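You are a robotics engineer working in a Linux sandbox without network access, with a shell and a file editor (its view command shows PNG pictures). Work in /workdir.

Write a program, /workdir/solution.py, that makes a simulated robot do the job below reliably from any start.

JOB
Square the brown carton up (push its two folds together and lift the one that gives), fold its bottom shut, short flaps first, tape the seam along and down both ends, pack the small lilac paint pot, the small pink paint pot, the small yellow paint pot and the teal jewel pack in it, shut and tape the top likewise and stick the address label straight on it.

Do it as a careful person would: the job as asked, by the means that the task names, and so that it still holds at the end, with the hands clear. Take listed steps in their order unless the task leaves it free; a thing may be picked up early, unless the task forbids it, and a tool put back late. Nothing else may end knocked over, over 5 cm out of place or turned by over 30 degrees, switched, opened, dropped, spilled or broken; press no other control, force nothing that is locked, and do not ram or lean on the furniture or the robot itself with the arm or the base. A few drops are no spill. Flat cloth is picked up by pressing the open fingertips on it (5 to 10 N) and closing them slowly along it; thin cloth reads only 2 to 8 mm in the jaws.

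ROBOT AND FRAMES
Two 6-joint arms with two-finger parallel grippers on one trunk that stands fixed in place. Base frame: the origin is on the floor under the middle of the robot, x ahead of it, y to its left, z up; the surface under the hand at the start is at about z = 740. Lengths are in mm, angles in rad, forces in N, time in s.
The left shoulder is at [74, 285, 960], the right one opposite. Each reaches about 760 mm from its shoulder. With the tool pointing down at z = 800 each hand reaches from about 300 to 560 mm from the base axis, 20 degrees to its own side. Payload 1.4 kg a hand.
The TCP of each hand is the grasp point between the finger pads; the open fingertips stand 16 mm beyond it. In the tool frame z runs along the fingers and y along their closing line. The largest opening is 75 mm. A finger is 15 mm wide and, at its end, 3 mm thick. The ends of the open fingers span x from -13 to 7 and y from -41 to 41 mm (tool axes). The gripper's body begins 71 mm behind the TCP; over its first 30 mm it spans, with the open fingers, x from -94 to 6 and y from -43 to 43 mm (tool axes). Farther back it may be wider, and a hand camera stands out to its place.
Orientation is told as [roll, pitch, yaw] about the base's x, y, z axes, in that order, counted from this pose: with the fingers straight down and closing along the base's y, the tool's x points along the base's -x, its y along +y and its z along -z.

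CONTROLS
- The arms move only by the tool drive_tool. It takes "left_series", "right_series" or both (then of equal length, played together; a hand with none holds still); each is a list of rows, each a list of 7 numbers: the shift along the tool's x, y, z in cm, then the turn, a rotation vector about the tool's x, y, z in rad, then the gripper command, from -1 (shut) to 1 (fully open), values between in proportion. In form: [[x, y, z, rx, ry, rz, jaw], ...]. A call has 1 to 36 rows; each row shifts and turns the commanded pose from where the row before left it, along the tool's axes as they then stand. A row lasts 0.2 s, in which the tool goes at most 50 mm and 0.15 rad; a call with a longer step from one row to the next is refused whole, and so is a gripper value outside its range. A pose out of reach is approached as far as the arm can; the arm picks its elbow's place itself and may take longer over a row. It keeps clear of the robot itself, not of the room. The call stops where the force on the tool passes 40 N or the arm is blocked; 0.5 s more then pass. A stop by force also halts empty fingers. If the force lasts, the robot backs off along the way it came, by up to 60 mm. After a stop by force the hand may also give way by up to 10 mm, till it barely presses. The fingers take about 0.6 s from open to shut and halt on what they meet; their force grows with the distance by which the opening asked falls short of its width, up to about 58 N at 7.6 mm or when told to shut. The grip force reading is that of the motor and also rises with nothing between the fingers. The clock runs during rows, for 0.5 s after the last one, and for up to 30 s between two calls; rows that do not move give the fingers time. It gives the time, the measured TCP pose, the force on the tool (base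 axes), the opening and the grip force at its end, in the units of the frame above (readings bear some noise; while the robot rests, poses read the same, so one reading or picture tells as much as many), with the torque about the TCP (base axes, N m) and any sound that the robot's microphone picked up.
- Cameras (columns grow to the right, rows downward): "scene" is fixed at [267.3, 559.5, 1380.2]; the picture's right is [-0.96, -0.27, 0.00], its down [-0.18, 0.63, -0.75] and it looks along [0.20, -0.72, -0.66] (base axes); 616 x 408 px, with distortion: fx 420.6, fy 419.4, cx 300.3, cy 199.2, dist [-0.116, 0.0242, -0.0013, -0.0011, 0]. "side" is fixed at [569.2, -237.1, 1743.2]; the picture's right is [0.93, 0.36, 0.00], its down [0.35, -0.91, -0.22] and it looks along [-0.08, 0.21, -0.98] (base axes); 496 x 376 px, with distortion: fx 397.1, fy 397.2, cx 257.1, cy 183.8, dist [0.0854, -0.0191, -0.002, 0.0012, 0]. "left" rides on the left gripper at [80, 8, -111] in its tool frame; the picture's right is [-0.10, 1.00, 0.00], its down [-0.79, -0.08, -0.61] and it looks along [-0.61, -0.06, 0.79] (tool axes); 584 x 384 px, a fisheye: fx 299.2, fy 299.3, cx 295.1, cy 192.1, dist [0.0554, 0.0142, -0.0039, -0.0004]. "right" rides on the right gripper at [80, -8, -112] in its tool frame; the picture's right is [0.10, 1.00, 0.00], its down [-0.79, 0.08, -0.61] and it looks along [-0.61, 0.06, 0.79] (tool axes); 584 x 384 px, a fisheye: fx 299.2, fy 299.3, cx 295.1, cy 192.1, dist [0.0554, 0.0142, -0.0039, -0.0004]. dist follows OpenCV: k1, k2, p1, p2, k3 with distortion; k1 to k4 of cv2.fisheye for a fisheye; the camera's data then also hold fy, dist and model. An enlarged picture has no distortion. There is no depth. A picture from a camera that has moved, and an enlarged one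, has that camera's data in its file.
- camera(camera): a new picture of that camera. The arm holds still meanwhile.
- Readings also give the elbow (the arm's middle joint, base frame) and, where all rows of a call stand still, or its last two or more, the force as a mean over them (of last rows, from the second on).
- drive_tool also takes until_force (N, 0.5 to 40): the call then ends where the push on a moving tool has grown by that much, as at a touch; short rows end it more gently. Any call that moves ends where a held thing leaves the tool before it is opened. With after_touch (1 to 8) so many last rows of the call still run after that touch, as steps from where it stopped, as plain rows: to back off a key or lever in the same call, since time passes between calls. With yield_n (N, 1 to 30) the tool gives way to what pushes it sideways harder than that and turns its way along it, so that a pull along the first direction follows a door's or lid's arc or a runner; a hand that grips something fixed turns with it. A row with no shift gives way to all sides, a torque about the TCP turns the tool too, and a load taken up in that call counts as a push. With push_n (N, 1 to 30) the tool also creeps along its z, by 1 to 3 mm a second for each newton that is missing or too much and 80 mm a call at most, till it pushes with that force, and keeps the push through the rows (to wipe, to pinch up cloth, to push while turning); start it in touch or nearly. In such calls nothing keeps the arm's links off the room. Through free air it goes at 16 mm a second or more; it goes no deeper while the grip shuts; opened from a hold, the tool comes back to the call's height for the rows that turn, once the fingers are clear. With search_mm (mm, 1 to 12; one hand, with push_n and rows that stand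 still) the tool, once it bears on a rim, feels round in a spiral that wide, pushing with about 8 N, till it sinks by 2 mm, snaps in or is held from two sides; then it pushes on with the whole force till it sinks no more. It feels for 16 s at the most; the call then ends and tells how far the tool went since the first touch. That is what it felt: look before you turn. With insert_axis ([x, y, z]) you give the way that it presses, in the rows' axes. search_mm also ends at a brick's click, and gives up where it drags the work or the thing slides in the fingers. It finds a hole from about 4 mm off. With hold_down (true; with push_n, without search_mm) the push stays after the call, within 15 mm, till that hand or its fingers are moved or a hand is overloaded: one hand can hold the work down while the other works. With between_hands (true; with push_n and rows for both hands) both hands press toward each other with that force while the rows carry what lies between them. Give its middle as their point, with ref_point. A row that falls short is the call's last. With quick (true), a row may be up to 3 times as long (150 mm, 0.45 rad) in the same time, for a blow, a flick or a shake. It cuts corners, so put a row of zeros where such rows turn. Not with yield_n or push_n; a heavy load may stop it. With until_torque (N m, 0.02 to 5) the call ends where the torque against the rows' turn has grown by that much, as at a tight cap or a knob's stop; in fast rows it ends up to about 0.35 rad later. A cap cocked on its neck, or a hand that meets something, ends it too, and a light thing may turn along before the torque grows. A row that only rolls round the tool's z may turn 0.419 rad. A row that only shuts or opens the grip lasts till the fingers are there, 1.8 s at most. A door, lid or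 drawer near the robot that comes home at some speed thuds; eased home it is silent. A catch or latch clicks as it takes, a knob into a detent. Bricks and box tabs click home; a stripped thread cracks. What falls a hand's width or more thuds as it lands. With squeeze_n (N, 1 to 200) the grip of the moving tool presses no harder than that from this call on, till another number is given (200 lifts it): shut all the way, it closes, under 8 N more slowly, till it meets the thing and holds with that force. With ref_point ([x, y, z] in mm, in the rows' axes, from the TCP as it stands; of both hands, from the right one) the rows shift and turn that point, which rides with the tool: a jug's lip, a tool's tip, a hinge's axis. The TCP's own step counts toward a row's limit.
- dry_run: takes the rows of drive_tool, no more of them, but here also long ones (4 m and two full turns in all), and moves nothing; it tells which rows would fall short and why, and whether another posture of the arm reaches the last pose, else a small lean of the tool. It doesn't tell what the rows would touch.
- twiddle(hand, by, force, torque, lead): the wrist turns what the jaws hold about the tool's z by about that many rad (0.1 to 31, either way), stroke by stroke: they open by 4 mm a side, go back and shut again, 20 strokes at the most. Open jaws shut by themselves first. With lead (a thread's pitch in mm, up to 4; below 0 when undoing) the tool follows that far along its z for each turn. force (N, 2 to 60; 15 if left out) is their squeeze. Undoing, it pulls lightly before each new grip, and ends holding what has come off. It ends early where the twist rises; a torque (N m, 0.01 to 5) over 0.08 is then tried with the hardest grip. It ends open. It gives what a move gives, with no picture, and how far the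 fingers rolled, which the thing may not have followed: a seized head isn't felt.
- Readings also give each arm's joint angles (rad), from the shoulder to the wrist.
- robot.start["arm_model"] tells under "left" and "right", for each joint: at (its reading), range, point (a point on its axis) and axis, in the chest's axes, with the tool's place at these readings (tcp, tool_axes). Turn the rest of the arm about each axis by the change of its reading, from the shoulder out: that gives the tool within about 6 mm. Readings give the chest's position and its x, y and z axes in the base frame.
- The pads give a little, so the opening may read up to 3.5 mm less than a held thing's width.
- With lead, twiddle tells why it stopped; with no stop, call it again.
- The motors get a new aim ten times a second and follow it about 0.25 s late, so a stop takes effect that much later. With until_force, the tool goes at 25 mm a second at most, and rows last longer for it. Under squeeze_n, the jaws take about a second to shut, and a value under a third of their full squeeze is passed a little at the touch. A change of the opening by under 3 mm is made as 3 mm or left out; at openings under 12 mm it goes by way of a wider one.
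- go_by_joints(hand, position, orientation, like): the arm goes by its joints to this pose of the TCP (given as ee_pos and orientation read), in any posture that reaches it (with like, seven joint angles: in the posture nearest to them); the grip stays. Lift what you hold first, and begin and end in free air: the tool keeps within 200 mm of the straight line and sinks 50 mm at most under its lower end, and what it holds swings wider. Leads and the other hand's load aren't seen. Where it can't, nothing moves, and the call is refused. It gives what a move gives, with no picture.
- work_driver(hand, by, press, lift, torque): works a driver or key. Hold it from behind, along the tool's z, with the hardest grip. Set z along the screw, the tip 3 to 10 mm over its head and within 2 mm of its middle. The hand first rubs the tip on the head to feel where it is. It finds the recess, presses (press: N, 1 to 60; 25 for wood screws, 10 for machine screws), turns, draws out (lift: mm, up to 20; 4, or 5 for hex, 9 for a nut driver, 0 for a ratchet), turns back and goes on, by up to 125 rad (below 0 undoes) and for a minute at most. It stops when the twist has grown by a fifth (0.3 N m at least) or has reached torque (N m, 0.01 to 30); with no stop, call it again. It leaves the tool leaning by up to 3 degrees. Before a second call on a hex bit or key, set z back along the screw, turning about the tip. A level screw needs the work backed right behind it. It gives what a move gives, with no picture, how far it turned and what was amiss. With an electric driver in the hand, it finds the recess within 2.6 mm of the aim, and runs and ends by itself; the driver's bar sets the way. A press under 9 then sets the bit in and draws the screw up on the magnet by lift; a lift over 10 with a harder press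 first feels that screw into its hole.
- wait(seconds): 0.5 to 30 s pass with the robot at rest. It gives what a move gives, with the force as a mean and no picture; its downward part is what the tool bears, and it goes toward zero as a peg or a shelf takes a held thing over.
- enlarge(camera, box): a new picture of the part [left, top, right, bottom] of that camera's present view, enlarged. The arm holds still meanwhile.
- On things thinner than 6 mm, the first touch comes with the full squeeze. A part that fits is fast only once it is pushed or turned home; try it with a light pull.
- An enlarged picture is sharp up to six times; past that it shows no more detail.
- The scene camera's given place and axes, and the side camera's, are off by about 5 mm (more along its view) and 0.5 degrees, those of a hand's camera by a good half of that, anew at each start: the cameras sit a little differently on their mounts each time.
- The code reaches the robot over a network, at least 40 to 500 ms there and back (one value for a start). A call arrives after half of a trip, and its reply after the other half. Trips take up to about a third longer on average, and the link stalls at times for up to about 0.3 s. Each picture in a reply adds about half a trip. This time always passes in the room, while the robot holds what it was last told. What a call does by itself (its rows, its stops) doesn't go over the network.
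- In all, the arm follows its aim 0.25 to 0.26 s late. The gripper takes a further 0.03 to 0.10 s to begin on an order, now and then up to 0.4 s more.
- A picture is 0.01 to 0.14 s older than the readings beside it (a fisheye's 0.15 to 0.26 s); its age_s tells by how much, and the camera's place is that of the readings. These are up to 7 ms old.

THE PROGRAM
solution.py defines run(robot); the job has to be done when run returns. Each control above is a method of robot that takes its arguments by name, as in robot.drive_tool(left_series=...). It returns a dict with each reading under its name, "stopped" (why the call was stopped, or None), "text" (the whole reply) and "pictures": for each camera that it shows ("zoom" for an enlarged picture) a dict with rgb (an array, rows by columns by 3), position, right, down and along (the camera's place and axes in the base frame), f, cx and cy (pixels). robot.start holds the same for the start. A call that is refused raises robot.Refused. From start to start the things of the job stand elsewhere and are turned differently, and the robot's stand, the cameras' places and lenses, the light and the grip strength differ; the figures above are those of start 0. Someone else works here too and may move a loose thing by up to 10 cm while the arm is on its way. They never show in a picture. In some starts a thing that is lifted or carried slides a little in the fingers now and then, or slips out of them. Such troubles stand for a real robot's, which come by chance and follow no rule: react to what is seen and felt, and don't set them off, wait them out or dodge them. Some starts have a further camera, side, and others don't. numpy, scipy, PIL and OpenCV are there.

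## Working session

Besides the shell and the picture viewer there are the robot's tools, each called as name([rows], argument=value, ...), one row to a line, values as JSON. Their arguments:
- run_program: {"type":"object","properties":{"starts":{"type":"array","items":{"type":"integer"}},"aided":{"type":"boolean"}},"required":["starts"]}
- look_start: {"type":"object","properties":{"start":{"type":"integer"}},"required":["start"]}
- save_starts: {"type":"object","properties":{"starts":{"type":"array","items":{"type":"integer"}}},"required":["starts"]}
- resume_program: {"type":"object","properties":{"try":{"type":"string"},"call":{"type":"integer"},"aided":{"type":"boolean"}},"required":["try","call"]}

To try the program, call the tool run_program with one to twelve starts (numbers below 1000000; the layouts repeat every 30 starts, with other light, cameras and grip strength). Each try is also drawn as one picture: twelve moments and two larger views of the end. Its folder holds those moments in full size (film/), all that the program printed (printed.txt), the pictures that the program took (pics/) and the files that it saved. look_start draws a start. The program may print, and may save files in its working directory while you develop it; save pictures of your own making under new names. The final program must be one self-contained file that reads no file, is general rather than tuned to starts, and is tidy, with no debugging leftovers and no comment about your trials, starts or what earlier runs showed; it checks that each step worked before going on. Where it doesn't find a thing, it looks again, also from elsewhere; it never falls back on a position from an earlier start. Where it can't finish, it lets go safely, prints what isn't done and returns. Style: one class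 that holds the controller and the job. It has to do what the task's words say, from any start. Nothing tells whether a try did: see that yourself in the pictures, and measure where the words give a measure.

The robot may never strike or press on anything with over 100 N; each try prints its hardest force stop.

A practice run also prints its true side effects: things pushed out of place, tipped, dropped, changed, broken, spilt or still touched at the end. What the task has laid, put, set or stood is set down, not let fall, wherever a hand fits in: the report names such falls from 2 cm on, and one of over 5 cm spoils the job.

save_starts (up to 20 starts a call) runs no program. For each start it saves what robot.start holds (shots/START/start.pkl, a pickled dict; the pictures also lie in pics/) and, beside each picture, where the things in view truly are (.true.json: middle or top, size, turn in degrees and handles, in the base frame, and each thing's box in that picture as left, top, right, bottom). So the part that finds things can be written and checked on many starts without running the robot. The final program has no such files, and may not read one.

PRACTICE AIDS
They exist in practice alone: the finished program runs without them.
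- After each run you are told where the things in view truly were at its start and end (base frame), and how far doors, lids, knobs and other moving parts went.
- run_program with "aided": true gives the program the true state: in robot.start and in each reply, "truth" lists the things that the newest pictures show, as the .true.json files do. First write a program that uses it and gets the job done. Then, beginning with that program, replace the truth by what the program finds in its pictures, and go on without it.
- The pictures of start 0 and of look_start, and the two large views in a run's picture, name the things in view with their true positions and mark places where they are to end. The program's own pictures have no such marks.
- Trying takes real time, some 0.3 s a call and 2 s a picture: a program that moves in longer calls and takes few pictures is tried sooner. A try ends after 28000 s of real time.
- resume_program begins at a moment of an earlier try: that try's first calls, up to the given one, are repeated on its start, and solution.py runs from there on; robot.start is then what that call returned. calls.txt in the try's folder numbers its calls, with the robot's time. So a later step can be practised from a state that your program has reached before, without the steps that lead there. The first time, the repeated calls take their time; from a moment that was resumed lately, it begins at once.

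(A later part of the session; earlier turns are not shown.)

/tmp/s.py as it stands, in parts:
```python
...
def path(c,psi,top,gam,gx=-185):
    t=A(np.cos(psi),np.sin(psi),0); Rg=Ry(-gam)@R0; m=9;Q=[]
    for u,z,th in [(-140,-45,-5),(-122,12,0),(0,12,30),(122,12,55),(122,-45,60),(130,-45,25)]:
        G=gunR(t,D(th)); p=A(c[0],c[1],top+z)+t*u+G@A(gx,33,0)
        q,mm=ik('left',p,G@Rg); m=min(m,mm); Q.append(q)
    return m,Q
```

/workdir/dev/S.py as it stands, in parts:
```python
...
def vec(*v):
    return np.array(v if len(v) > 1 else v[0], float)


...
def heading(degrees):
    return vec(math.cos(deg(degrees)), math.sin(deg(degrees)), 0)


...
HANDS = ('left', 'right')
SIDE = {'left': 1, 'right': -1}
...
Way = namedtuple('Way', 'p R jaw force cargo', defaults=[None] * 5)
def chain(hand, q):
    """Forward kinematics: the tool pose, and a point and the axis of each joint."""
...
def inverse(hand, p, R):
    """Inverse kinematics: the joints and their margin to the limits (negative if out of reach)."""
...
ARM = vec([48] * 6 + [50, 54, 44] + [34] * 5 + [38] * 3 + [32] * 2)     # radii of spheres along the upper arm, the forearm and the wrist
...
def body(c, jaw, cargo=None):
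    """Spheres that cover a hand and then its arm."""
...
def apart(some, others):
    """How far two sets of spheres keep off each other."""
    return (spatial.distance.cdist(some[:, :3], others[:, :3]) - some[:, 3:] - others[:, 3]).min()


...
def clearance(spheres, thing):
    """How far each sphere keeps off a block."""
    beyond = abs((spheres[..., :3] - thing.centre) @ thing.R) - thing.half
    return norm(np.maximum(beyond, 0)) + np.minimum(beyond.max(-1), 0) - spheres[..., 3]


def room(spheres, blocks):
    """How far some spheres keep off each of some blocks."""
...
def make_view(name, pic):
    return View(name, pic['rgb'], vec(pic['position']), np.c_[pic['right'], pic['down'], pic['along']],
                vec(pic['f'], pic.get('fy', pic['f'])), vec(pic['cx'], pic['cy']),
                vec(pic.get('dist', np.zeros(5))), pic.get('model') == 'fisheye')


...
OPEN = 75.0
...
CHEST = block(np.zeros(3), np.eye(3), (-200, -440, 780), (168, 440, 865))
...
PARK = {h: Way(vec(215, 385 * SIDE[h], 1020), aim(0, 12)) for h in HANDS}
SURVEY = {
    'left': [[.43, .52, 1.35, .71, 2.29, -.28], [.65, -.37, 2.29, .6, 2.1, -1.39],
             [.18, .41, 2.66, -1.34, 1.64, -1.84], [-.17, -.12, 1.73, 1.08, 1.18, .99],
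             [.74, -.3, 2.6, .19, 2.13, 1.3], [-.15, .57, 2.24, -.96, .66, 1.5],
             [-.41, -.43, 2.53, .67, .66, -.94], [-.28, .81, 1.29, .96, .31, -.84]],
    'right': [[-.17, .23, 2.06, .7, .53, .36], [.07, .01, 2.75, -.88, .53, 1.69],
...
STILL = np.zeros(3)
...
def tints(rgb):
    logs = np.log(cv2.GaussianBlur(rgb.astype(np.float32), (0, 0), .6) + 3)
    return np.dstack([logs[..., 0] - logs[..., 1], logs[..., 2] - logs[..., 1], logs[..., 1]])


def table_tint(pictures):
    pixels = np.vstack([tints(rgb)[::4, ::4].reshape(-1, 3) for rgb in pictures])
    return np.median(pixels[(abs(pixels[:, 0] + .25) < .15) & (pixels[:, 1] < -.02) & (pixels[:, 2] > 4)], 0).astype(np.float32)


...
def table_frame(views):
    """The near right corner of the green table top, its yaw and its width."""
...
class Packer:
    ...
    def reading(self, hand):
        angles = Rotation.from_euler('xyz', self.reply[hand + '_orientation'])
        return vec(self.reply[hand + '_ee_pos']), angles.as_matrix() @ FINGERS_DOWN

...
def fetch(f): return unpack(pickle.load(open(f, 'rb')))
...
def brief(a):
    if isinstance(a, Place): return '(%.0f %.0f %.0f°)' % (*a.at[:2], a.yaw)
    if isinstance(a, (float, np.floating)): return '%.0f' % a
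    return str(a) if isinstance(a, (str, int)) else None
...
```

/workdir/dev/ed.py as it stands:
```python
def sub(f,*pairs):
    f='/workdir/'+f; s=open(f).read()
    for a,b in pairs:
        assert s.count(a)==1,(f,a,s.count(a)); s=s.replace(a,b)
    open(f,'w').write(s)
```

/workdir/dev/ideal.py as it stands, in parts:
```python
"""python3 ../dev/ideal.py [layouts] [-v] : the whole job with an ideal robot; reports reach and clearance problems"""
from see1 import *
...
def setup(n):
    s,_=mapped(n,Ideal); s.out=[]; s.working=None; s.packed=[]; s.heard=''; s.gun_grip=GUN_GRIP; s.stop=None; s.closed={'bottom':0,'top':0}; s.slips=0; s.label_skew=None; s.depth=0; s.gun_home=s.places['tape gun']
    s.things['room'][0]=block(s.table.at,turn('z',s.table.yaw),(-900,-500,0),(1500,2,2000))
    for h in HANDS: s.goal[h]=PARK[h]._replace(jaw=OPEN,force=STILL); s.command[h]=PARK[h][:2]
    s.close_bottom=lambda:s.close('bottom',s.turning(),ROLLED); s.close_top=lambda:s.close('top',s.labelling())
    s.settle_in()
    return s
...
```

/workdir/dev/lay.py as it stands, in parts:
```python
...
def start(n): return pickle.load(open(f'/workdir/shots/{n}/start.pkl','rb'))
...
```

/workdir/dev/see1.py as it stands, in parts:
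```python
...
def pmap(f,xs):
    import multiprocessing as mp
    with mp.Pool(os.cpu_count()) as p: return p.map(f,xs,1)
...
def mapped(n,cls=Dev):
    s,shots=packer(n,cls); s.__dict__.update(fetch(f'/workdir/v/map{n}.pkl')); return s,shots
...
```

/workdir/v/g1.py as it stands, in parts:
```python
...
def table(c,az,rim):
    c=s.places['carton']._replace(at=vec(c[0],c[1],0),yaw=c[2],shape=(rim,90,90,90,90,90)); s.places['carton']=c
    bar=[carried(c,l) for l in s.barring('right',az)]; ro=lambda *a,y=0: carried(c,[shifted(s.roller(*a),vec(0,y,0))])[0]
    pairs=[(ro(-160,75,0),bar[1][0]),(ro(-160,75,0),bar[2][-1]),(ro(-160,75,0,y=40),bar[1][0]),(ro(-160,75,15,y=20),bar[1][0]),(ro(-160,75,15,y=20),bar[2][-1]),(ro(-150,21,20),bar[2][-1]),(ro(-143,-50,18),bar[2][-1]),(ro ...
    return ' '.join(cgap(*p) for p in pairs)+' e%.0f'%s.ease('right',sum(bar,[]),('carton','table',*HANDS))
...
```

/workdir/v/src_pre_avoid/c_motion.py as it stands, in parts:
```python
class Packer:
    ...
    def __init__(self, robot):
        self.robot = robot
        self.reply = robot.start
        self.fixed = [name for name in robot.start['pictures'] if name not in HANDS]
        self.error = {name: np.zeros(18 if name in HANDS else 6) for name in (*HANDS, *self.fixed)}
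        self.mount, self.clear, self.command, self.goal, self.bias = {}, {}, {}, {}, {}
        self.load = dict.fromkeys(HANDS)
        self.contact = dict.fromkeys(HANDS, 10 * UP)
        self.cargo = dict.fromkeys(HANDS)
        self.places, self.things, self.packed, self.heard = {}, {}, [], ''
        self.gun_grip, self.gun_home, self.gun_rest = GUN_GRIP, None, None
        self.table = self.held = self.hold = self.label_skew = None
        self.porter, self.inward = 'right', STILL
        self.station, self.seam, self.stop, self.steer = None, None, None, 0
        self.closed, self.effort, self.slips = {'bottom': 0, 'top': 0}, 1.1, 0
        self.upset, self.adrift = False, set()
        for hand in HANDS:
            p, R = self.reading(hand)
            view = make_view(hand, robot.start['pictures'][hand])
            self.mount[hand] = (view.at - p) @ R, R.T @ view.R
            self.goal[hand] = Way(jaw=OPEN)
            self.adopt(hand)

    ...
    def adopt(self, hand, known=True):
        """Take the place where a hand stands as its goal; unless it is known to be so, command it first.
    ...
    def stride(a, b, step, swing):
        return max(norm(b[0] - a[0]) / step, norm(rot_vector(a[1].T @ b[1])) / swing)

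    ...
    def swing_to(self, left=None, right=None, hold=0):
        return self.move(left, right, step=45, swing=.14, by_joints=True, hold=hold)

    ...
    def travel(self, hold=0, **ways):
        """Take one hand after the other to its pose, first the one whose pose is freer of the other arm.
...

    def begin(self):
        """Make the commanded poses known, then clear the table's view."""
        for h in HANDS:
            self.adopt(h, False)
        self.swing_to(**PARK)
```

View /workdir/runs/123_start135/film.png

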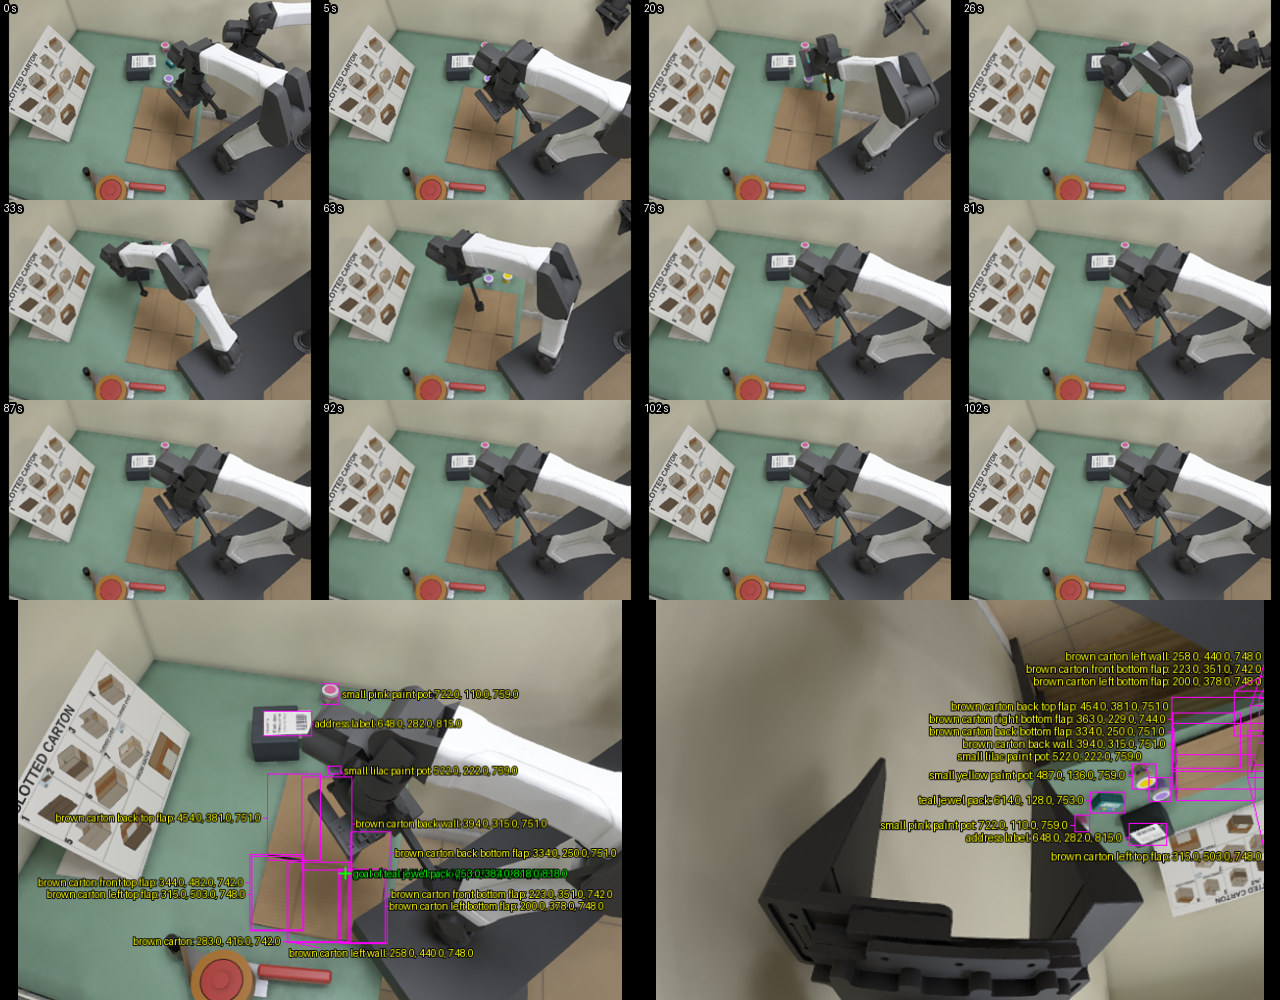

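```bash
cd /workdir; cat src/e_find.py; sed -n 1,110p src/d_calib.py
```

```text
    # ------------------------------------------------------------ keeping track of things

    def inset(self, points):
        """How far points lie inside the table's near and side edges."""
        own = (points - self.table.at) @ turn('z', self.table.yaw)
        return np.minimum(own[..., 0], np.minimum(own[..., 1], self.table.shape[0] - own[..., 1]))

    def note(self, name, place):
        self.places[name], self.things[name] = place, blocks_of(name, place)
        return place

    def forget(self, name):
        self.things.pop(name, None)
        return self.places.pop(name)

    def search(self, views, name, allowed=True):
        """Find a thing anywhere on the table; once it has been handled, the tape gun may lie any way round and jut out."""
        kind, yaws, margin = KINDS[name], KINDS[name].yaws, 10
        if name == 'tape gun' and self.gun_home:
            yaws, margin = range(-120, 240, 4), -220
        for guess in scout(views, kind.marks, yaws, (self.inset(MAP) > margin) & allowed):
            if guess.match > .05:
                place = fit(views, kind.model, guess._replace(shape=(2,) * (name == 'blank')), (5, *kind.spread))
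                if place.match > kind.least - .05 and place.doubt[:2].max() < 4:
                    return place
        return None

    def map_table(self, shots):
        """Find the table and everything on it, and level the calibration by them."""
        shots, found = [self.tinted(shot) for shot in shots], {}
        small = ('tape gun', 'label', *GOODS)
        for names, reaches in ((small[:1], (20, 14, 10, 7, 5, 4)), (small, (8, 6, 4, 3, 3)), ((*small, 'blank', 'card'), ())):
            views = [self.place(shot) for shot in shots]
            self.table = table_frame(views)
            found.update((name, place) for name in names if name not in found
                         for place in [self.search(views, name)] if place)
            self.level(shots, found, reaches)
        for name, place in found.items():
            self.note(name, fit(views, KINDS[name].model, place, (2, *KINDS[name].spread)))
        corner, axes, width = self.table.at, turn('z', self.table.yaw), self.table.shape[0]
        self.things['room'] = [block(corner, axes, (-900, -500, 0), (1500, 2, 2000))]
        beside = ((MAP - corner) @ axes)[(votes(views, 'teal', TABLE + 20) > .3) & (self.inset(MAP) < 0)]
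        beside = beside[(beside[:, 0] > 0) & (beside[:, 1] > width)]
        if len(beside) > 100:
            low, high = np.percentile(beside, (1, 99), 0)
            self.things['room'].append(block(corner, axes, (*low[:2] - 10, 0), (*high[:2] + 10, TABLE + 45)))
        for h in HANDS:
            self.goal[h] = Way(*self.pose(h), *self.goal[h][2:])

    def pictures_of(self, point):
        """Views from the fixed cameras, and from the hand cameras that face a point."""
        names = list(self.fixed)
        for h in HANDS:
            (p, R), (offset, axes) = self.pose(h), self.mount[h]
            if unit(point - p - R @ offset) @ R @ axes[:, 2] > .55:
                names.append(h)
        return [self.look(name) for name in names]

    def watch(self, hand, point, distance, aside=0):
        """Take a hand to where its camera has a clear view of a point."""
        offset, axes = self.mount[hand]
        ahead = bearing(point - BASE[hand]) + aside
        for share, tilt, swing in itertools.product((1, .8, 1.25, 1.6), (25, 10, 40, 55, 0), (0, 20, -20, 40, -40)):
            R = aim(ahead - SIDE[hand] * swing, tilt)
            way = Way(point - R @ (axes @ unit((0, -.3, 1)) * distance * share + offset), R, OPEN, STILL)
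            if self.ease(hand, [way], floor=25) > 25:
                with contextlib.suppress(Trouble):
                    return self.travel(hold=4, **{hand: way})
                break
        return self.travel(hold=4, **{hand: PARK[hand]})

    def middle(self, name):
        blocks = self.things[name]
        return np.mean([b.centre for b in blocks], 0)

    def track(self, views, name):
        """A thing's place in some views: where it was last, or else near there. None if it is not made out."""
        def best(starts, spread):
            return max((fit(views, kind.model, start, spread) for start in starts), key=lambda place: place.match)

        kind, last = KINDS[name], self.places[name]
        found = [best([last], (6, *kind.spread))]
        if name == 'blank' and found[0].match < .75:
            found.append(best([last._replace(shape=(opening,)) for opening in (2, 12, 25, 40, 55, 70, 85)], (14, 6, 6)))
        if max(place.match for place in found) < (.72 if kind.marks else .62):
            near = norm(MAP - last.at) < (450 if name == 'tape gun' else 280)
            if name == 'blank' or not kind.marks:
                lump = [('brown', TABLE + 12 + (self.middle(name)[2] - TABLE) * .8, np.vstack([ring(35), ring(75)]))]
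                peak = (next(scout(views, lump, [0], (self.inset(MAP) > 0) & near)).at - self.middle(name))[:2]
                for shape in [last.shape] + [place.shape for place in found[1:] if abs(place.shape[0] - last.shape[0]) > 10]:
                    starts = [nudged(last._replace(shape=shape), np.r_[xy, yaw, np.zeros(len(shape))])
                              for yaw in (0, -20, 20, -40, 40) for xy in np.vstack([(0, 0), peak, peak + ring(45, count=6)])]
                    found.append(best([best(starts, np.r_[30, 15, np.minimum(kind.spread[1:], 2)])], (6, *kind.spread)))
            if kind.marks:
                found += filter(None, [self.search(views, name, near)])
        place = max(found, key=lambda place: place.match)
        if norm(place.at - last.at) > 6:
            place = best([place], (6, *kind.spread))
        return place if place.match > kind.least and place.doubt[:2].max() < 2.2 else None

    def locate(self, name, hands=HANDS):
        """Measure a thing's place anew; where that fails, some hands go to look from elsewhere."""
        for aside in (0, 35, -35, None):
            place = self.track(self.pictures_of(self.middle(name)), name)
            if place:
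                return self.note(name, place)
            if aside is not None:
                for h in hands:
                    self.watch(h, self.middle(name), 400, aside)
        raise Trouble(f'the {name} is not to be seen')

    def inspect(self, name, hands=HANDS):
        """Step back and measure a thing's place."""
        for h in hands:
            self.watch(h, self.middle(name), 400)
        return self.locate(name, hands)

    def tell_apart(self, states):
        """Of some places, each under the name of its kind, keep the one that the pictures bear out; returns that name."""
        for name, place in states.items():
            self.note(name, place)
        middle = np.mean([self.middle(name) for name in states], 0)
        for aside in (0, 35, -35):
            for h in HANDS:
                self.watch(h, middle, 400, aside)
            views = self.pictures_of(middle)
            found = {name: place for name in states for place in [self.track(views, name)] if place}
            if found:
                for name in states:
                    self.forget(name)
                name = max(found, key=lambda name: found[name].match)
                self.note(name, found[name])
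                return name
        raise Trouble('the carton is not to be seen')

    def seek(self, name):
        """Look all over the table for a thing that has not been seen."""
        for x, y in ((200, 150), (400, 150), (120, 330), (300, 380), (150, 750), (400, 750)):
            point = self.table.at + turn('z', self.table.yaw) @ vec(x, y, TABLE)
            self.watch('right' if y < 500 else 'left', point, 330)
            place = self.search(self.pictures_of(point), name)
            if place:
                return self.note(name, place)
        raise Trouble(f'the {name} is nowhere to be seen')

    # ------------------------------------------------------------ calibration

    def snap(self, name):
        """A picture with its camera's place as told, and the joints at that moment."""
        view = make_view(name, self.call('camera', camera=name)['pictures'][name])
        return view, self.joints(name) if name in HANDS else None

    def tinted(self, shot):
        view, joints = shot
        return view._replace(tint=tints(view.rgb) - self.cast[view.name]), joints

    def place(self, shot, error=None):
        """A shot's view with the camera where it truly is."""
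        view, joints = shot
        error = self.error[view.name] if error is None else error
        if joints is None:
            return view._replace(at=view.at + error[:3], R=rot(error[3:6]) @ view.R)
        p, R = self.true_pose(view.name, joints, error)
        offset, axes = self.mount[view.name]
        return view._replace(at=p + R @ (offset + error[12:15]), R=R @ rot(error[15:]) @ axes)

    def look(self, name):
        return self.place(self.tinted(self.snap(name)))

    def survey(self):
        """Pictures of the table from the fixed cameras and from many postures of both arms."""
        shots = [self.snap(name) for name in self.fixed]
        for postures in zip(*SURVEY.values()):
            self.swing_to(*(Way(*chain(h, vec(q))[:2], OPEN) for h, q in zip(HANDS, postures)), hold=5)
            shots += [self.snap(h) for h in HANDS]
        return shots

    def find_fingers(self, hand, shots):
        """Note which pixels the open fingers leave clear; returns the rays to their tips."""
        views = [view for view, _ in shots if view.name == hand]
        grey = np.sort([cv2.cvtColor(view.rgb, cv2.COLOR_RGB2GRAY) for view in views], 0)[-2].astype(np.float32)
        own = views[0]._replace(at=self.mount[hand][0], R=self.mount[hand][1])
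        rays = []
        for tip in FINGERTIPS:
            points = grid(tip + vec(0, -12, 16), vec(0, .25, 0), vec(0, 0, -.25), 97, 140)
            patch = lookup(grey, project(own, points), cv2.INTER_CUBIC)
            dark, light = np.percentile(patch[-20:], 10), np.median(patch[:60])
            blobs = ndimage.label(patch < (dark + light) / 2)[0]
            finger = blobs == np.bincount(blobs[-1], blobs[-1] > 0).argmax()
            top = np.argmax(finger.sum(1) >= 4)
            column = np.nonzero(finger[top:top + 8])[1].mean()
            rays.append(sight(own, project(own, points[top, round(column)])))
        blobs = ndimage.label(grey < np.median(grey) * .6)[0]
        fingers = np.isin(blobs, [blobs[tuple(project(own, tip - 25 * UP)[::-1].astype(int))] for tip in FINGERTIPS])
        shadow = np.maximum.accumulate(fingers & (blobs > 0), 0)
        self.clear[hand] = cv2.erode((~shadow).astype(np.uint8), disc(4))
        return vec(rays)

    def features(self, view, plane):
        """Landmarks of a view as they lie on a plane: their points and descriptors."""
        origin, across, down, *_ = plane
        pixels = project(view, grid(*plane))
        grey = lookup(cv2.cvtColor(view.rgb, cv2.COLOR_RGB2GRAY), pixels, cv2.INTER_CUBIC)
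        clear = self.clear.get(view.name, np.ones(view.rgb.shape[:2], np.uint8))
        sift = cv2.SIFT_create(contrastThreshold=.015)
        found = sift.detect(grey, cv2.erode(lookup(clear, pixels, cv2.INTER_NEAREST), disc(3)))
        found = list({k.pt: cv2.KeyPoint(*k.pt, k.size, 0, k.response, k.octave) for k in found if k.size < 14}.values())
        if len(found) < 8:
            return np.zeros((0, 3)), None
        found, descriptors = sift.compute(grey, found)
        uv = vec([k.pt for k in found]) - .25
        return origin + uv[:, :1] * across + uv[:, 1:] * down, descriptors

    def tracks(self, views, plane):
        """Landmarks seen in several views: view index, landmark index and point of each sighting."""
        found = [self.features(view, plane) for view in views]
        first = np.cumsum([0] + [len(points) for points, _ in found])
        flat, links = unit(vec(plane[1:3])).T, [np.zeros((0, 2), int)]
        for (i, (a, da)), (j, (b, db)) in itertools.combinations(enumerate(found), 2):
            if da is None or db is None:
                continue
            pairs = np.array([(m.queryIdx, m.trainIdx) for m, other in cv2.BFMatcher().knnMatch(da, db, k=2)
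                              if m.distance < .72 * other.distance and norm(a[m.queryIdx] - b[m.trainIdx]) < 200])
            if len(pairs) >= 8:
                fits = cv2.findHomography(a[pairs[:, 0]] @ flat, b[pairs[:, 1]] @ flat, cv2.RANSAC, 2.5)[1]
                if fits is not None and fits.sum() >= 8:
                    links.append(pairs[fits.ravel() > 0] + first[[i, j]])
        links = np.vstack(links)
        graph = sparse.coo_matrix((np.ones(len(links)), links.T), (first[-1],) * 2)
        mark = sparse.csgraph.connected_components(graph, directed=False)[1]
        seen_by = np.repeat(np.arange(len(views)), np.diff(first))
        _, pair, repeats = np.unique(mark * len(views) + seen_by, return_inverse=True, return_counts=True)
        good = repeats[pair] == 1
        good &= np.bincount(mark, good)[mark] >= 3
        return seen_by[good], mark[good], np.vstack([points for points, _ in found])[good]

    def spans(self):
        """Where each camera's errors stand in the list of all, and the spread of that list."""
        ends = np.cumsum([len(e) for e in self.error.values()])
        return ({name: slice(end - len(e), end) for (name, e), end in zip(self.error.items(), ends)},
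                np.concatenate([HAND_SPREAD if name in HANDS else FIXED_SPREAD for name in self.error]))

    def placed(self, shots, x):
        """The views under the errors x, and how each shifts and turns with each error."""
        span, spread = self.spans()
        views, slopes = [], np.zeros((len(shots), 6, len(x)))
        for shot, slope in zip(shots, slopes):
            part = span[shot[0].name]
            views.append(self.place(shot, x[part]))
            for k, nudge in enumerate(np.diag(spread[part]) * 1e-3, part.start):
                other = self.place(shot, x[part] + nudge)
                slope[:, k] = np.r_[other.at - views[-1].at, rot_vector(other.R @ views[-1].R.T)] * 1e3
        return views, slopes

    def adjust(self, shots, tips, planes):
```

```bash
cd /workdir; sed -n 110,190p src/d_calib.py; grep -n "def table_edges" -B2 -A40 src/b_see.py; grep -n "PARK\|SURVEY" src/*.py; ls v/*.pkl | head -60; ls shots | head -50
```

```text
    def adjust(self, shots, tips, planes):
        """Bundle adjustment of the cameras' and joints' errors; returns the landmarks."""
        views = [self.place(shot) for shot in shots]
        parts = [self.tracks(views, plane) for plane in planes]
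        seen_by, points = (np.concatenate([part[k] for part in parts]) for k in (0, 2))
        mark = np.unique(np.concatenate([part[1] * len(parts) + k for k, part in enumerate(parts)]), return_inverse=True)[1]
        if len(mark) < 200:
            raise Trouble('the cameras see too little to calibrate the arms')
        rays = np.einsum('nij,ni->nj', vec([v.R for v in views])[seen_by], unit(points - vec([v.at for v in views])[seen_by]))
        gather = sparse.csr_matrix((np.ones(len(mark)), (mark, np.arange(len(mark)))))
        marks = gather @ points / np.bincount(mark)[:, None]
        span, spread = self.spans()
        x = np.concatenate(list(self.error.values()))

        def tip_misses(x):
            return np.ravel([unit(FINGERTIPS - self.mount[h][0] - x[span[h]][12:15])
                             - tips[h] @ (rot(x[span[h]][15:]) @ self.mount[h][1]).T for h in HANDS]) / .002

        for round_ in range(14):
            views, slopes = self.placed(shots, x)
            offsets = marks[mark] - vec([v.at for v in views])[seen_by]
            toward, seen = unit(offsets), np.einsum('nij,nj->ni', vec([v.R for v in views])[seen_by], rays)
            miss = toward - seen
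            weight = 150 / np.sqrt(1 + (norm(miss) / max(.002, .1 * .5 ** round_)) ** 2)[:, None, None]
            by_mark = (np.eye(3) - toward[:, :, None] * toward[:, None]) / norm(offsets)[:, None, None] * weight
            by_error = np.concatenate([-by_mark, skew(seen) * weight], 2) @ slopes[seen_by]
            rows = np.concatenate([by_error, miss[:, :, None] * weight], 2)
            own = (gather @ (by_mark.transpose(0, 2, 1) @ by_mark).reshape(len(mark), -1)).reshape(-1, 3, 3)
            mixed = (gather @ (by_mark.transpose(0, 2, 1) @ rows).reshape(len(mark), -1)).reshape(len(marks), 3, -1)
            solved = np.linalg.solve(own + 1e-5 * np.eye(3), mixed)
            at_tips = np.c_[vec([tip_misses(x + d) - tip_misses(x) for d in np.diag(spread) * 1e-3]).T * 1e3, tip_misses(x)]
            rows = np.vstack([rows.reshape(-1, len(x) + 1), at_tips, np.c_[np.eye(len(x)), x / spread]])
            system = rows.T @ rows - np.einsum('nia,nib->ab', mixed, solved)
            change = -np.linalg.solve(system[:-1, :-1], system[:-1, -1])
            x = x + change * spread
            marks = marks - solved @ np.r_[change, 1]
        self.error = {name: x[part] for name, part in span.items()}
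        self.adjusted = x, system[:-1, :-1]
        return marks[gather @ (norm(miss) < .004) >= 3]

    def calibrate(self, shots):
        """Find the errors of the joints and cameras, and the face of the instruction card."""
        tips = {h: self.find_fingers(h, shots) for h in HANDS}
        top = vec(880, 620, TABLE + 8), vec(0, -1.4, 0), vec(-1.4, 0, 0), 800, 480
        middle, facing, size = vec(770, 190, 870), turn('z', 18) @ vec(-.81, 0, .59), vec(1150, 620)
        for _ in range(2):
            across = unit(np.cross(UP, facing)) * 1.3
            down = np.cross(across, facing)
            card = middle - (across * size[0] + down * size[1]) / 2.6, across, down, *size / 1.3
            marks = self.adjust(shots, tips, [top, card])
            high = marks[(marks[:, 2] > TABLE + 40) & (marks[:, 2] < TABLE + 280)]
            if len(high) < 30:
                break
            trios = high[np.random.default_rng(0).integers(len(high), size=(300, 3))]
            normals = unit(np.cross(trios[:, 1] - trios[:, 0], trios[:, 2] - trios[:, 0]) + 1e-6)
            near = abs(normals @ high.T - (normals * trios[:, 0]).sum(1)[:, None]) < 4
            face = high[near[near.sum(1).argmax()]]
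            middle, size = np.percentile(face, (2, 98), 0).mean(0), vec(520, 420)
            facing = np.linalg.svd(face - face.mean(0), full_matrices=False)[2][2]
            facing = facing * np.sign(facing[2])
        self.cast = {name: table_tint([view.rgb for view, _ in shots if view.name == name]) for name in self.error}

    def level(self, shots, places, reaches):
        """Correct the errors further by the edges of things whose heights are known."""
        span, spread = self.spans()
        x, (first, certainty) = np.concatenate(list(self.error.values())), self.adjusted
        for reach in reaches:
            views, slopes = self.placed(shots, x)
            system, pull, steps = certainty.copy(), certainty @ ((first - x) / spread), {}
            for name, place in places.items():
                own, by_view, offsets, seen_by, _ = edge_terms(views, KINDS[name].model, place, reach)
                rows = np.c_[np.einsum('ni,nij->nj', by_view, slopes[seen_by]), offsets]
                steps[name] = np.linalg.solve(own.T @ own + np.eye(own.shape[1]) * .01, own.T @ rows)
                reduced = rows.T @ (rows - own @ steps[name])
                system, pull = system + reduced[:-1, :-1], pull + reduced[:-1, -1]
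            change = np.linalg.solve(system, pull)
            x = x + change * spread
            for name, step in steps.items():
                places[name] = nudged(places[name], step @ np.r_[-change, 1])
        self.error = {name: x[part] for name, part in span.items()}

src/b_const.py:9:PARK = {h: Way(vec(215, 385 * SIDE[h], 1020), aim(0, 12)) for h in HANDS}
src/b_const.py:10:SURVEY = {
src/c_motion.py:309:        if self.stride(self.goal[hand], PARK[hand], 20, .2) > 1:
src/c_motion.py:310:            self.travel(**{hand: PARK[hand]._replace(jaw=OPEN if self.cargo[hand] is None else 0)})
src/c_motion.py:319:        self.swing_to(**PARK)
src/d_calib.py:28:        for postures in zip(*SURVEY.values()):
src/e_find.py:70:        return self.travel(hold=4, **{hand: PARK[hand]})
src/m_job.py:8:            self.swing_to(**PARK)
v/ba0.pkl
v/ba0x.pkl
v/ba24.pkl
v/ba24x.pkl
v/ba24y.pkl
v/ba33.pkl
v/cal0.pkl
v/cal1.pkl
v/cal10.pkl
v/cal11.pkl
v/cal12.pkl
v/cal13.pkl
v/cal15.pkl
v/cal2.pkl
v/cal24.pkl
v/cal3.pkl
v/cal4.pkl
v/cal5.pkl
v/cal6.pkl
v/cal7.pkl
v/cal8.pkl
v/cal9.pkl
v/err24.pkl
v/map0.pkl
v/map1.pkl
v/map10.pkl
v/map11.pkl
v/map12.pkl
v/map13.pkl
v/map15.pkl
v/map15_old.pkl
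v/map2.pkl
v/map24.pkl
v/map3.pkl
v/map4.pkl
v/map5.pkl
v/map6.pkl
v/map7.pkl
v/map8.pkl
v/map9.pkl
v/s15_label.pkl
v/shots.pkl
v/tr0.pkl
v/tr0x.pkl
v/tr24.pkl
v/tr24x.pkl
v/tr24y.pkl
v/tr33.pkl
0
1
10
11
12
13
14
15
16
17
18
19
2
20
21
22
23
24
25
26
27
28
29
3
4
5
6
7
8
9
```

```bash
cd /workdir; grep -n "def table_frame" -A42 src/b_see.py; grep -n "def table_tint" -A14 src/b_see.py; grep -n "def votes" -A20 src/b_see.py;  grep -n "^MAP" src/*.py; cat dev/see1.py | head -40; grep -c "leant\|blocked" runs/04*/log.txt | head -30; ls runs | grep "_start15"
```

```text
298:def table_frame(views):
299-    """The near right corner of the green table top, its yaw and its width."""
300-    green = cv2.morphologyEx((votes(views, 'green', TABLE) > .5).astype(np.uint8), cv2.MORPH_OPEN, disc(2))
301-    patches = ndimage.label(green)[0]
302-    points = MAP_LOW + MAP_STEP * np.argwhere((np.bincount(patches.ravel())[patches] > 600) & (patches > 0))
303-    if len(points) < 3000:
304-        raise Trouble('the table is not seen')
305-    hull = points[spatial.ConvexHull(points).vertices]
306-
307-    def hugging(yaw):
308-        own = hull @ turn('z', yaw)[:2, :2]
309-        return sum(np.ptp(own[own[:, k] < own[:, k].min() + 8, 1 - k]) for k in (0, 1))
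310-
311-    yaws = np.arange(-20, 65, .5)
312-    scores = vec([hugging(yaw) for yaw in yaws])
313-    yaw = yaws[scores > scores.max() * .97].mean()
314-    own = hull @ turn('z', yaw)[:2, :2]
315-    return Place(turn('z', yaw) @ vec(*own.min(0) - 2, 0), yaw, (np.ptp(own[:, 1]) + 4,))
316-
317-
17:def table_tint(pictures):
18-    pixels = np.vstack([tints(rgb)[::4, ::4].reshape(-1, 3) for rgb in pictures])
19-    return np.median(pixels[(abs(pixels[:, 0] + .25) < .15) & (pixels[:, 1] < -.02) & (pixels[:, 2] > 4)], 0).astype(np.float32)
20-
21-
22-def likeness(tint, colour):
23-    """How much (0 to 1) each pixel is of a colour; 'dark' and 'white' are kinds of plain."""
24-    if colour in ('dark', 'white'):
25-        light = np.clip(tint[..., 2] / .3 + 2.5, 0, 1)
26-        return (1 - light) * likeness(tint * .5 + (.09, .055, 0), 'plain') if colour == 'dark' else light * likeness(tint, 'plain')
27-    red, blue, by_red, by_blue = COLOURS[colour]
28-    like = np.clip(2 - 1.5 * np.hypot((tint[..., 0] - red) / by_red, (tint[..., 1] - blue) / by_blue), 0, 1)
29-    return like if colour not in ('green', 'brown') else like * np.clip(tint[..., 2] / .2 + 7, 0, 1)
30-
31-
37:def votes(views, colour, z):
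38-    """A map of the plane at height z: positive where the views show the colour, negative where they show another."""
39-    points, total, weight = MAP + z * UP, 0, .5
40-    for view in views:
41-        pixels = project(view, points)
42-        tint, seen = lookup(view.tint, pixels), in_view(view, points, pixels)
43-        like = likeness(tint, colour)
44-        other = np.maximum(likeness(tint, 'green'), .4 * (1 - likeness(tint, 'dark'))) * (1 - like)
45-        total, weight = total + seen * (like - other), weight + seen * (like + other)
46-    return (total / weight).astype(np.float32)
47-
48-
49-def scout(views, marks, yaws, allowed):
50-    """The likeliest places for a pattern of (colour, height, points) among the allowed cells of the map."""
51-    maps = [np.pad(votes(views, colour, z), 100, constant_values=-1) for colour, z, _ in marks]
52-    scores = np.zeros((len(yaws), *MAP_SIZE), np.float32)
53-    for yaw, score in zip(yaws, scores):
54-        for plane, (_, _, points) in zip(maps, marks):
55-            for i, j in (vec(points) @ turn('z', yaw)[:2, :2].T / MAP_STEP + 100.5).astype(int):
56-                score += plane[i:i + MAP_SIZE[0], j:j + MAP_SIZE[1]] / len(points) / len(marks)
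57-    best = np.where(allowed, scores.max(0), -1)
src/b_see.py:7:MAP_LOW, MAP_STEP, MAP_SIZE = vec(80, -620), 4, (250, 360)
src/b_see.py:8:MAP = grid(vec(*MAP_LOW, 0), vec(0, MAP_STEP, 0), vec(MAP_STEP, 0, 0), *MAP_SIZE[::-1])
from S import *
import lay,glob
def raw(n): return fetch(sorted(glob.glob(f'/workdir/runs/*_start{n}/shots.pkl'))[-1])
def packer(n,cls=Dev):
    shots,mount,T,fixed=raw(n)
    class R: start=lay.start(n)
    s=cls(R); s.mount=mount; s.T=dict(lay.truth(n),**T); return s,shots
def load(n):
    "bundle-adjusted packer (cached)"
    f=f'/workdir/v/cal{n}.pkl'; s,shots=packer(n)
    if os.path.exists(f): s.__dict__.update(fetch(f)); return s,shots
    s.calibrate(shots); keep(f[:-4],{k:v for k,v in s.__dict__.items() if k not in('robot','reply')}); return s,shots
def classes(v):
    C=dict(green=(0,140,0),brown=(200,120,40),lilac=(160,100,255),pink=(255,80,200),yellow=(255,255,0),teal=(0,220,220),red=(255,0,0),white=(255,255,255),dark=(60,60,120))
    return np.clip(sum(likeness(v.tint,k)[...,None]*vec(c) for k,c in C.items()),0,255).astype(np.uint8)
def tr(T,name):
    if name=='tape gun':
        t=T['red tape gun']; G=turn('z',t['yaw']); return vec(t['centre'])+G@vec(141.5,-50,0),t['yaw']
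    if name=='label': t=T['address label']; return vec(t['centre']),t['yaw']+90
    if name=='blank': t=T['brown carton']; return vec(t['centre']),t['yaw']+180
    t=[v for k,v in T.items() if k.endswith(name.replace(' pot',' paint pot'))][0]; return vec(t['centre']),t['yaw']
def pmap(f,xs):
    import multiprocessing as mp
    with mp.Pool(os.cpu_count()) as p: return p.map(f,xs,1)
LAYS=[int(f.split('start')[1].split('/')[0]) for f in glob.glob('/workdir/runs/*/shots.pkl')]; LAYS=sorted({n for n in LAYS if n<30})
def mapped(n,cls=Dev):
    s,shots=packer(n,cls); s.__dict__.update(fetch(f'/workdir/v/map{n}.pkl')); return s,shots
def overlay(v,model,place,reach=4,zoom=3,pad=12):
    "crop of a view with model outline (blue) and found edges (yellow)"
    parts=posed(model,place); px=np.vstack([project(v,outline(f)).reshape(-1,2) for _,f in parts]); lo=np.clip(px.min(0)-pad,0,vec(v.rgb.shape[1::-1])-20).astype(int); hi=np.clip(px.max(0)+pad,lo+20,v.rgb.shape[1::-1]).astype(int)
    zoom=min(zoom,420/(hi-lo).max()); im=cv2.resize(v.rgb[lo[1]:hi[1],lo[0]:hi[0]],None,fx=zoom,fy=zoom,interpolation=cv2.INTER_CUBIC); P=lambda p:tuple(((p-lo+.5)*zoom).astype(int))
    for c,f in parts:
        shown,nrm,off=edges(v,c,f,reach)
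        for p,k,o in zip(project(v,outline(f))[shown],nrm,off):
            cv2.circle(im,P(p),1,(0,80,255),-1)
            if np.isfinite(o): cv2.circle(im,P(p+k*o),1,(255,255,0),-1)
    return im
def best(views,model,place,cnt):
    by=edge_terms(views,model,place,4)[3]; k=np.bincount(by,minlength=len(views))/vec([norm(v.at-place.at-760*UP) for v in views]); return [views[i] for i in np.argsort(-k)[:cnt]]
def plan_view(s,extra=(),spheres=None,k=2.6,title=''):
runs/040_start1/log.txt:0
runs/040_start15/log.txt:7
runs/040_start24/log.txt:0
runs/040_start6/log.txt:0
runs/041_start24/log.txt:0
runs/042_start24/log.txt:0
runs/043_start24/log.txt:0
runs/044_start24/log.txt:0
runs/045_start24/log.txt:0
runs/046_start24/log.txt:0
runs/047_start24/log.txt:0
runs/048_start24/log.txt:0
runs/049_start24/log.txt:0
040_start15
122_start15
```

```bash
cd /workdir/v; export OMP_NUM_THREADS=1; cat ../dev/lay.py | head -30; cat > w15.py <<'E'
import sys; sys.path.insert(0,'../dev')
from ideal import *
s,_=mapped(15,Ideal); n=heading(s.table.yaw-90); print(s.table)
for st in (45,75,135):
    shots,mount,T,fixed=fetch(f'/workdir/runs/123_start{st}/shots.pkl')
    o=[]
    for (v,j),want in zip([x for x in shots if x[0].name=='right'],SURVEY['right']):
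        b=body(chain('right',j[0]),75); e=(b[:,:3]-s.table.at)@n+b[:,3]; w=body(chain('right',vec(want)),75); ew=(w[:,:3]-s.table.at)@n+w[:,3]
        o.append('%.0f[%d](%.0f)'%(e.max(),e.argmax()-len(b),ew.max()))
    print(st,*o)
print('ARM',len(ARM))
def rough(k):
    st=lay.start(k)
    class R: start=st
    views=[make_view(nm,p) for nm,p in st['pictures'].items() if nm!='side']
    views=[v._replace(tint=tints(v.rgb)-table_tint([v.rgb])) for v in views if v.name=='scene']
    try: t=table_frame(views)
    except Exception as e: return k,repr(e)
    f=f'map{k}.pkl'; tt=fetch(f)['table'] if os.path.exists(f) else None
    def worst(t):
        n=heading(t.yaw-90); qs=[inverse('right',*PARK['right'][:2])[0]]+list(map(vec,SURVEY['right']))
        return max(((b[:,:3]-t.at)@n+b[:,3]).max() for q in qs for b in [body(chain('right',q),75)])
    return k,brief(t),'%.0f'%t.shape[0],'over %.0f'%worst(t),*((brief(tt),'%.0f'%tt.shape[0],'over %.0f'%worst(tt)) if tt else ())
for r in pmap(rough,range(30)): print(*r)
E
python3 w15.py
```

```text
from lib import *
import pickle,glob
def truth(n):
    T={}
    for f in glob.glob(f'/workdir/shots/{n}/pics/*.true.json'):
        d=json.load(open(f))
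        for t in (d if isinstance(d,list) else d.get('things',d)): T[t['name']]=t
    return T
def start(n): return pickle.load(open(f'/workdir/shots/{n}/start.pkl','rb'))
def orth(c,z=740,x0=100,x1=900,y0=-600,y1=700,k=4):
    X,Yy=np.meshgrid(np.arange(x1,x0,-k),np.arange(y1,y0,-k),indexing='ij')
    uv=project(c,np.c_[X.ravel(),Yy.ravel(),np.full(X.size,z)]).astype(np.float32).reshape(*X.shape,2)
    return cv2.remap(c['rgb'],uv[...,0],uv[...,1],cv2.INTER_LINEAR)
if __name__=='__main__':
    ims=[]
    for n in range(30):
        st=start(n); T=truth(n); k=4
        im=np.clip(orth(st['pictures']['scene'],k=k)*1.2,0,255).astype(np.uint8)
        px=lambda p:(int((700-p[1])/k),int((900-p[0])/k))
        def rect(c,yaw,a,b,col):
            R=Rz(D(yaw)); cv2.polylines(im,[np.array([px(A(c)+R@A(i*a/2,j*b/2,0)) for i,j in((1,1),(1,-1),(-1,-1),(-1,1))])],True,col,1)
        for nm,t in T.items():
            if 'pot' in nm or 'pack' in nm or 'feeder' in nm or 'gun' in nm: rect(t['centre'],t['yaw'],*t['size'][:2],(255,0,0) if 'gun' in nm else (0,0,255))
        t=T['brown carton']; rect(A(t['centre'])+Rz(D(t['yaw']))@A(75,0,0),t['yaw'],370,252,(255,255,0))
        for p in ((60,300),(60,-300),(400,0)): cv2.drawMarker(im,px(p),(255,255,255),cv2.MARKER_CROSS,8)
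        cv2.putText(im,str(n),(3,14),0,.55,(255,255,0),2); ims.append(im)
        g=T.get('red tape gun'); print(n,t['centre'][:2],t['yaw'],g and (g['centre'][:2],g['yaw']),'side' in st['pictures'],A(st['pictures']['scene']['position']))
    cv2.imwrite('/workdir/v/a.png',np.vstack([np.hstack(ims[i:i+5]) for i in range(0,30,5)])[:,:,::-1])
Place(at=array([ 591.5, -116.2,    0. ]), yaw=np.float64(44.75), shape=(np.float64(838.2176221164095),), match=1, doubt=None)
45 -6[-1](101) -7[-1](-41) -143[-81](-142) -6[-1](189) -6[-1](96) -108[-21](-104) -5[-21](78) 2[-75](24)
75 -6[-1](101) -8[-1](-41) -141[-81](-142) -6[-1](189) -7[-1](96) -107[-21](-104) -5[-21](78) 2[-75](24)
135 -6[-1](101) -6[-1](-41) -144[-81](-142) -7[-1](189) -6[-1](96) -108[-21](-104) -5[-21](78) 2[-75](24)
ARM 19
0 (248 -492 0°) 929 over -15 (245 -492 0°) 942 over -16
1 (192 -540 0°) 946 over -64 (195 -544 0°) 938 over -67
2 (133 -598 -1°) 916 over -125 (158 -597 1°) 934 over -119
3 (255 -553 0°) 822 over -76 (249 -547 0°) 940 over -70
4 (684 -387 45°) 827 over -68 (662 -393 45°) 940 over -57
5 (199 -513 0°) 943 over -36 (202 -496 0°) 942 over -19
6 (685 -410 46°) 949 over -85 (658 -389 45°) 937 over -51
7 (260 -533 0°) 922 over -57 (240 -540 0°) 938 over -65
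8 (178 -488 -0°) 927 over -14 (198 -498 0°) 940 over -23
9 (194 -550 0°) 844 over -75 (190 -550 0°) 940 over -75
10 (298 -538 0°) 836 over -63 (297 -544 0°) 938 over -69
11 (209 -549 0°) 931 over -73 (188 -545 -0°) 940 over -71
12 (676 -414 45°) 954 over -82 (656 -395 45°) 937 over -54
13 (253 -493 0°) 847 over -17 (246 -498 0°) 940 over -23
14 (663 -395 44°) 947 over -60
15 (597 -99 46°) 885 over 195 (591 -116 45°) 838 over 189
16 (228 -491 -0°) 930 over -17
17 (254 -585 0°) 932 over -109
18 (246 -590 0°) 848 over -115
19 (255 -468 -0°) 920 over 7
20 (259 -474 1°) 918 over 3
21 (664 -390 45°) 936 over -56
22 (173 -539 -0°) 942 over -65
23 (305 -546 0°) 924 over -71
24 (259 -481 1°) 928 over -5 (247 -495 0°) 941 over -19
25 (149 -574 -0°) 901 over -100
26 (253 -486 1°) 881 over -9
27 (195 -476 0°) 925 over 1
28 (226 -504 -0°) 946 over -29
29 (239 -514 0°) 948 over -38
```

```bash
cd /workdir/v; export OMP_NUM_THREADS=1; cat > w15b.py <<'E'
import sys; sys.path.insert(0,'../dev')
from ideal import *
s=setup(15); n=heading(s.table.yaw-90)
park={h:inverse(h,*PARK[h][:2])[0] for h in HANDS}; print(park)
st=lay.start(15); q0={h:inverse(h,*s.reading(h))[0] for h in HANDS}; print(q0)
others=[b for k,bs in s.things.items() if k!='room' for b in bs]
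def check(sr,sl,label):
    seq={h:[q0[h]]+[vec(q)+vec(sw*-SIDE[h],0,0,0,0,0) for q,sw in zip([park[h]]+SURVEY[h]+[park[h]],(sl,sr)[h=='right'])] for h in HANDS}
    o=[]
    for k in range(10):
        w=[]
        for t in np.linspace(0,1,12):
            b={h:body(chain(h,seq[h][k]+(seq[h][k+1]-seq[h][k])*t),75) for h in HANDS}
            w.append((-((b['right'][:,:3]-s.table.at)@n+b['right'][:,3]).max(),apart(b['left'],b['right']),min(room(x,others).min() for x in b.values()),min(clearance(x,CHEST).min() for x in b.values())))
        o.append('%.0f/%.0f/%.0f/%.0f'%tuple(np.min(w,0)))
    print(label,*o)
check([0]*10,[0]*10,'none')
for a in (.5,.6,.7):
    check([a]*10,[0]*10,f'r{a}'); check([a]*10,[a/2]*10,f'r{a} l/2'); check([a]*10,[a]*10,f'both{a}')
def need(q,m=40):
    for a in np.arange(0,1.5,.05):
        b=body(chain('right',vec(q)+vec(a,0,0,0,0,0)),75)
        if ((b[:,:3]-s.table.at)@n+b[:,3]).max()<-m: return a
sr=[need(q) for q in [park['right']]+SURVEY['right']+[park['right']]]; print(sr); check(sr,[0]*10,'each')
E
python3 w15b.py
```

```text
{'left': array([-0.5, -0.4,  1.9,  1.4,  1.5, -0.5]), 'right': array([-0.5, -0.4,  1.9,  1.4,  1.5, -0.5])}
{'left': array([-0.4,  0.2,  1.8,  1.2,  1.6, -0.4]), 'right': array([0.9, 0.6, 1.1, 1.4, 1.6, 0.9])}
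none -40/216/177/47 -102/286/154/47 -101/216/154/47 41/166/105/47 -189/246/75/47 -196/330/120/47 -96/219/88/47 -79/269/88/47 -79/344/73/47 -80/344/73/47
r0.5 37/216/177/47 21/187/154/47 44/123/154/47 155/86/105/47 54/124/75/47 -17/176/120/47 -8/107/88/8 18/209/88/8 18/185/73/47 36/185/73/47
r0.5 l/2 37/216/176/47 21/288/145/47 44/187/145/47 155/151/113/47 54/184/111/47 -17/241/112/47 -8/169/90/8 18/230/98/8 18/232/112/47 36/232/112/47
both0.5 37/216/176/47 21/325/176/47 44/236/178/47 155/198/113/47 54/196/111/47 -17/290/112/47 -8/235/108/8 18/235/116/8 18/267/114/47 36/267/114/47
r0.6 56/216/177/47 48/172/154/47 79/125/154/47 161/94/105/47 109/97/75/47 12/136/120/47 17/79/88/4 44/193/88/4 44/150/73/47 56/150/73/47
r0.6 l/2 56/216/176/47 48/283/150/47 79/191/150/47 161/161/113/47 109/159/111/47 12/212/112/47 17/151/91/4 44/211/107/4 44/197/112/47 56/197/112/47
both0.6 56/216/176/47 48/301/176/47 79/247/178/47 161/176/113/47 109/170/112/47 12/272/112/47 17/220/108/4 44/217/119/4 44/232/91/47 56/232/91/47
r0.7 76/216/177/47 74/167/154/47 116/120/154/47 153/103/105/47 153/83/75/47 42/98/120/47 45/55/88/1 72/184/88/4 72/117/73/47 76/117/73/47
r0.7 l/2 76/216/176/47 74/261/156/47 116/203/156/47 153/148/113/47 153/136/111/47 42/184/112/47 45/138/94/1 72/196/111/4 72/165/112/47 76/165/112/47
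both0.7 76/216/176/47 74/279/176/47 116/224/177/47 153/159/113/47 153/146/103/47 42/232/112/47 45/212/108/1 72/202/121/4 72/199/72/47 76/199/72/47
[np.float64(0.55), np.float64(0.5), np.float64(0.0), np.float64(0.0), np.float64(0.5), np.float64(0.7000000000000001), np.float64(0.0), np.float64(0.6000000000000001), np.float64(0.15000000000000002), np.float64(0.55)]
each 47/216/177/47 29/187/154/47 23/171/154/47 41/166/105/47 54/157/75/47 36/149/120/47 43/117/88/47 42/263/88/47 30/291/73/47 13/291/73/47
```

```bash
cd /workdir; python3 - <<'E'
import sys; sys.path.insert(0,'dev')
from ed import sub
sub('src/c_motion.py',
('''        self.porter, self.inward = 'right', STILL
''','''        self.porter, self.inward, self.park = 'right', STILL, dict(PARK)
'''),
('''        if self.stride(self.goal[hand], PARK[hand], 20, .2) > 1:
            self.travel(**{hand: PARK[hand]._replace(''','''        if self.stride(self.goal[hand], self.park[hand], 20, .2) > 1:
            self.travel(**{hand: self.park[hand]._replace('''),
('''    def begin(self):
        """Make the commanded poses known, then clear the table's view."""
        for h in HANDS:
            self.adopt(h, False)
        self.swing_to(**PARK)
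''','''    def off_wall(self, hand, q):
        """The way for a posture; where it would take the right arm into the wall beside the table, it is turned inward."""
        def gap(posture):
            spheres = body(chain(hand, posture), OPEN)
            return ((spheres[:, :3] - self.table.at) @ heading(self.table.yaw + 90) - spheres[:, 3]).min()

        if hand == 'right' and self.table and gap(q) < 10:
            turned = q + np.outer(np.arange(17) * .05, np.eye(6)[0])
            q = max(turned, key=lambda posture: min(gap(posture), 50))
        return Way(*chain(hand, q)[:2], OPEN)

    def begin(self):
        """Make the commanded poses known, see roughly where the table is, then clear its view."""
        for h in HANDS:
            self.adopt(h, False)
        view = make_view('scene', self.robot.start['pictures']['scene'])
        with contextlib.suppress(Trouble):
            self.table = table_frame([view._replace(tint=tints(view.rgb) - table_tint([view.rgb]))])
        self.park = {h: self.off_wall(h, inverse(h, *PARK[h][:2])[0]) for h in HANDS}
        self.swing_to(**self.park)
'''))
sub('src/d_calib.py',("Way(*chain(h, vec(q))[:2], OPEN) for h, q","self.off_wall(h, vec(q)) for h, q"))
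sub('src/e_find.py',("**{hand: PARK[hand]})","**{hand: self.park[hand]})"))
sub('src/m_job.py',("self.swing_to(**PARK)","self.swing_to(**self.park)"))
sub('dev/ideal.py',("    for h in HANDS: s.goal[h]=PARK[h]._replace(jaw=OPEN,force=STILL); s.command[h]=PARK[h][:2]\n","    s.park={h:s.off_wall(h,inverse(h,*PARK[h][:2])[0]) for h in HANDS}\n    for h in HANDS: s.goal[h]=s.park[h]._replace(jaw=OPEN,force=STILL); s.command[h]=s.park[h][:2]\n"))
E
grep -n "^Way\|^Place" src/*.py; grep -n "self.table is None" src/*.py
```

```text
src/a_math.py:93:Way = namedtuple('Way', 'p R jaw force cargo', defaults=[None] * 5)
src/b_see.py:9:Place = namedtuple('Place', 'at yaw shape match doubt', defaults=((), 1, None))
src/m_job.py:5:        if self.table is None or not self.places:
```

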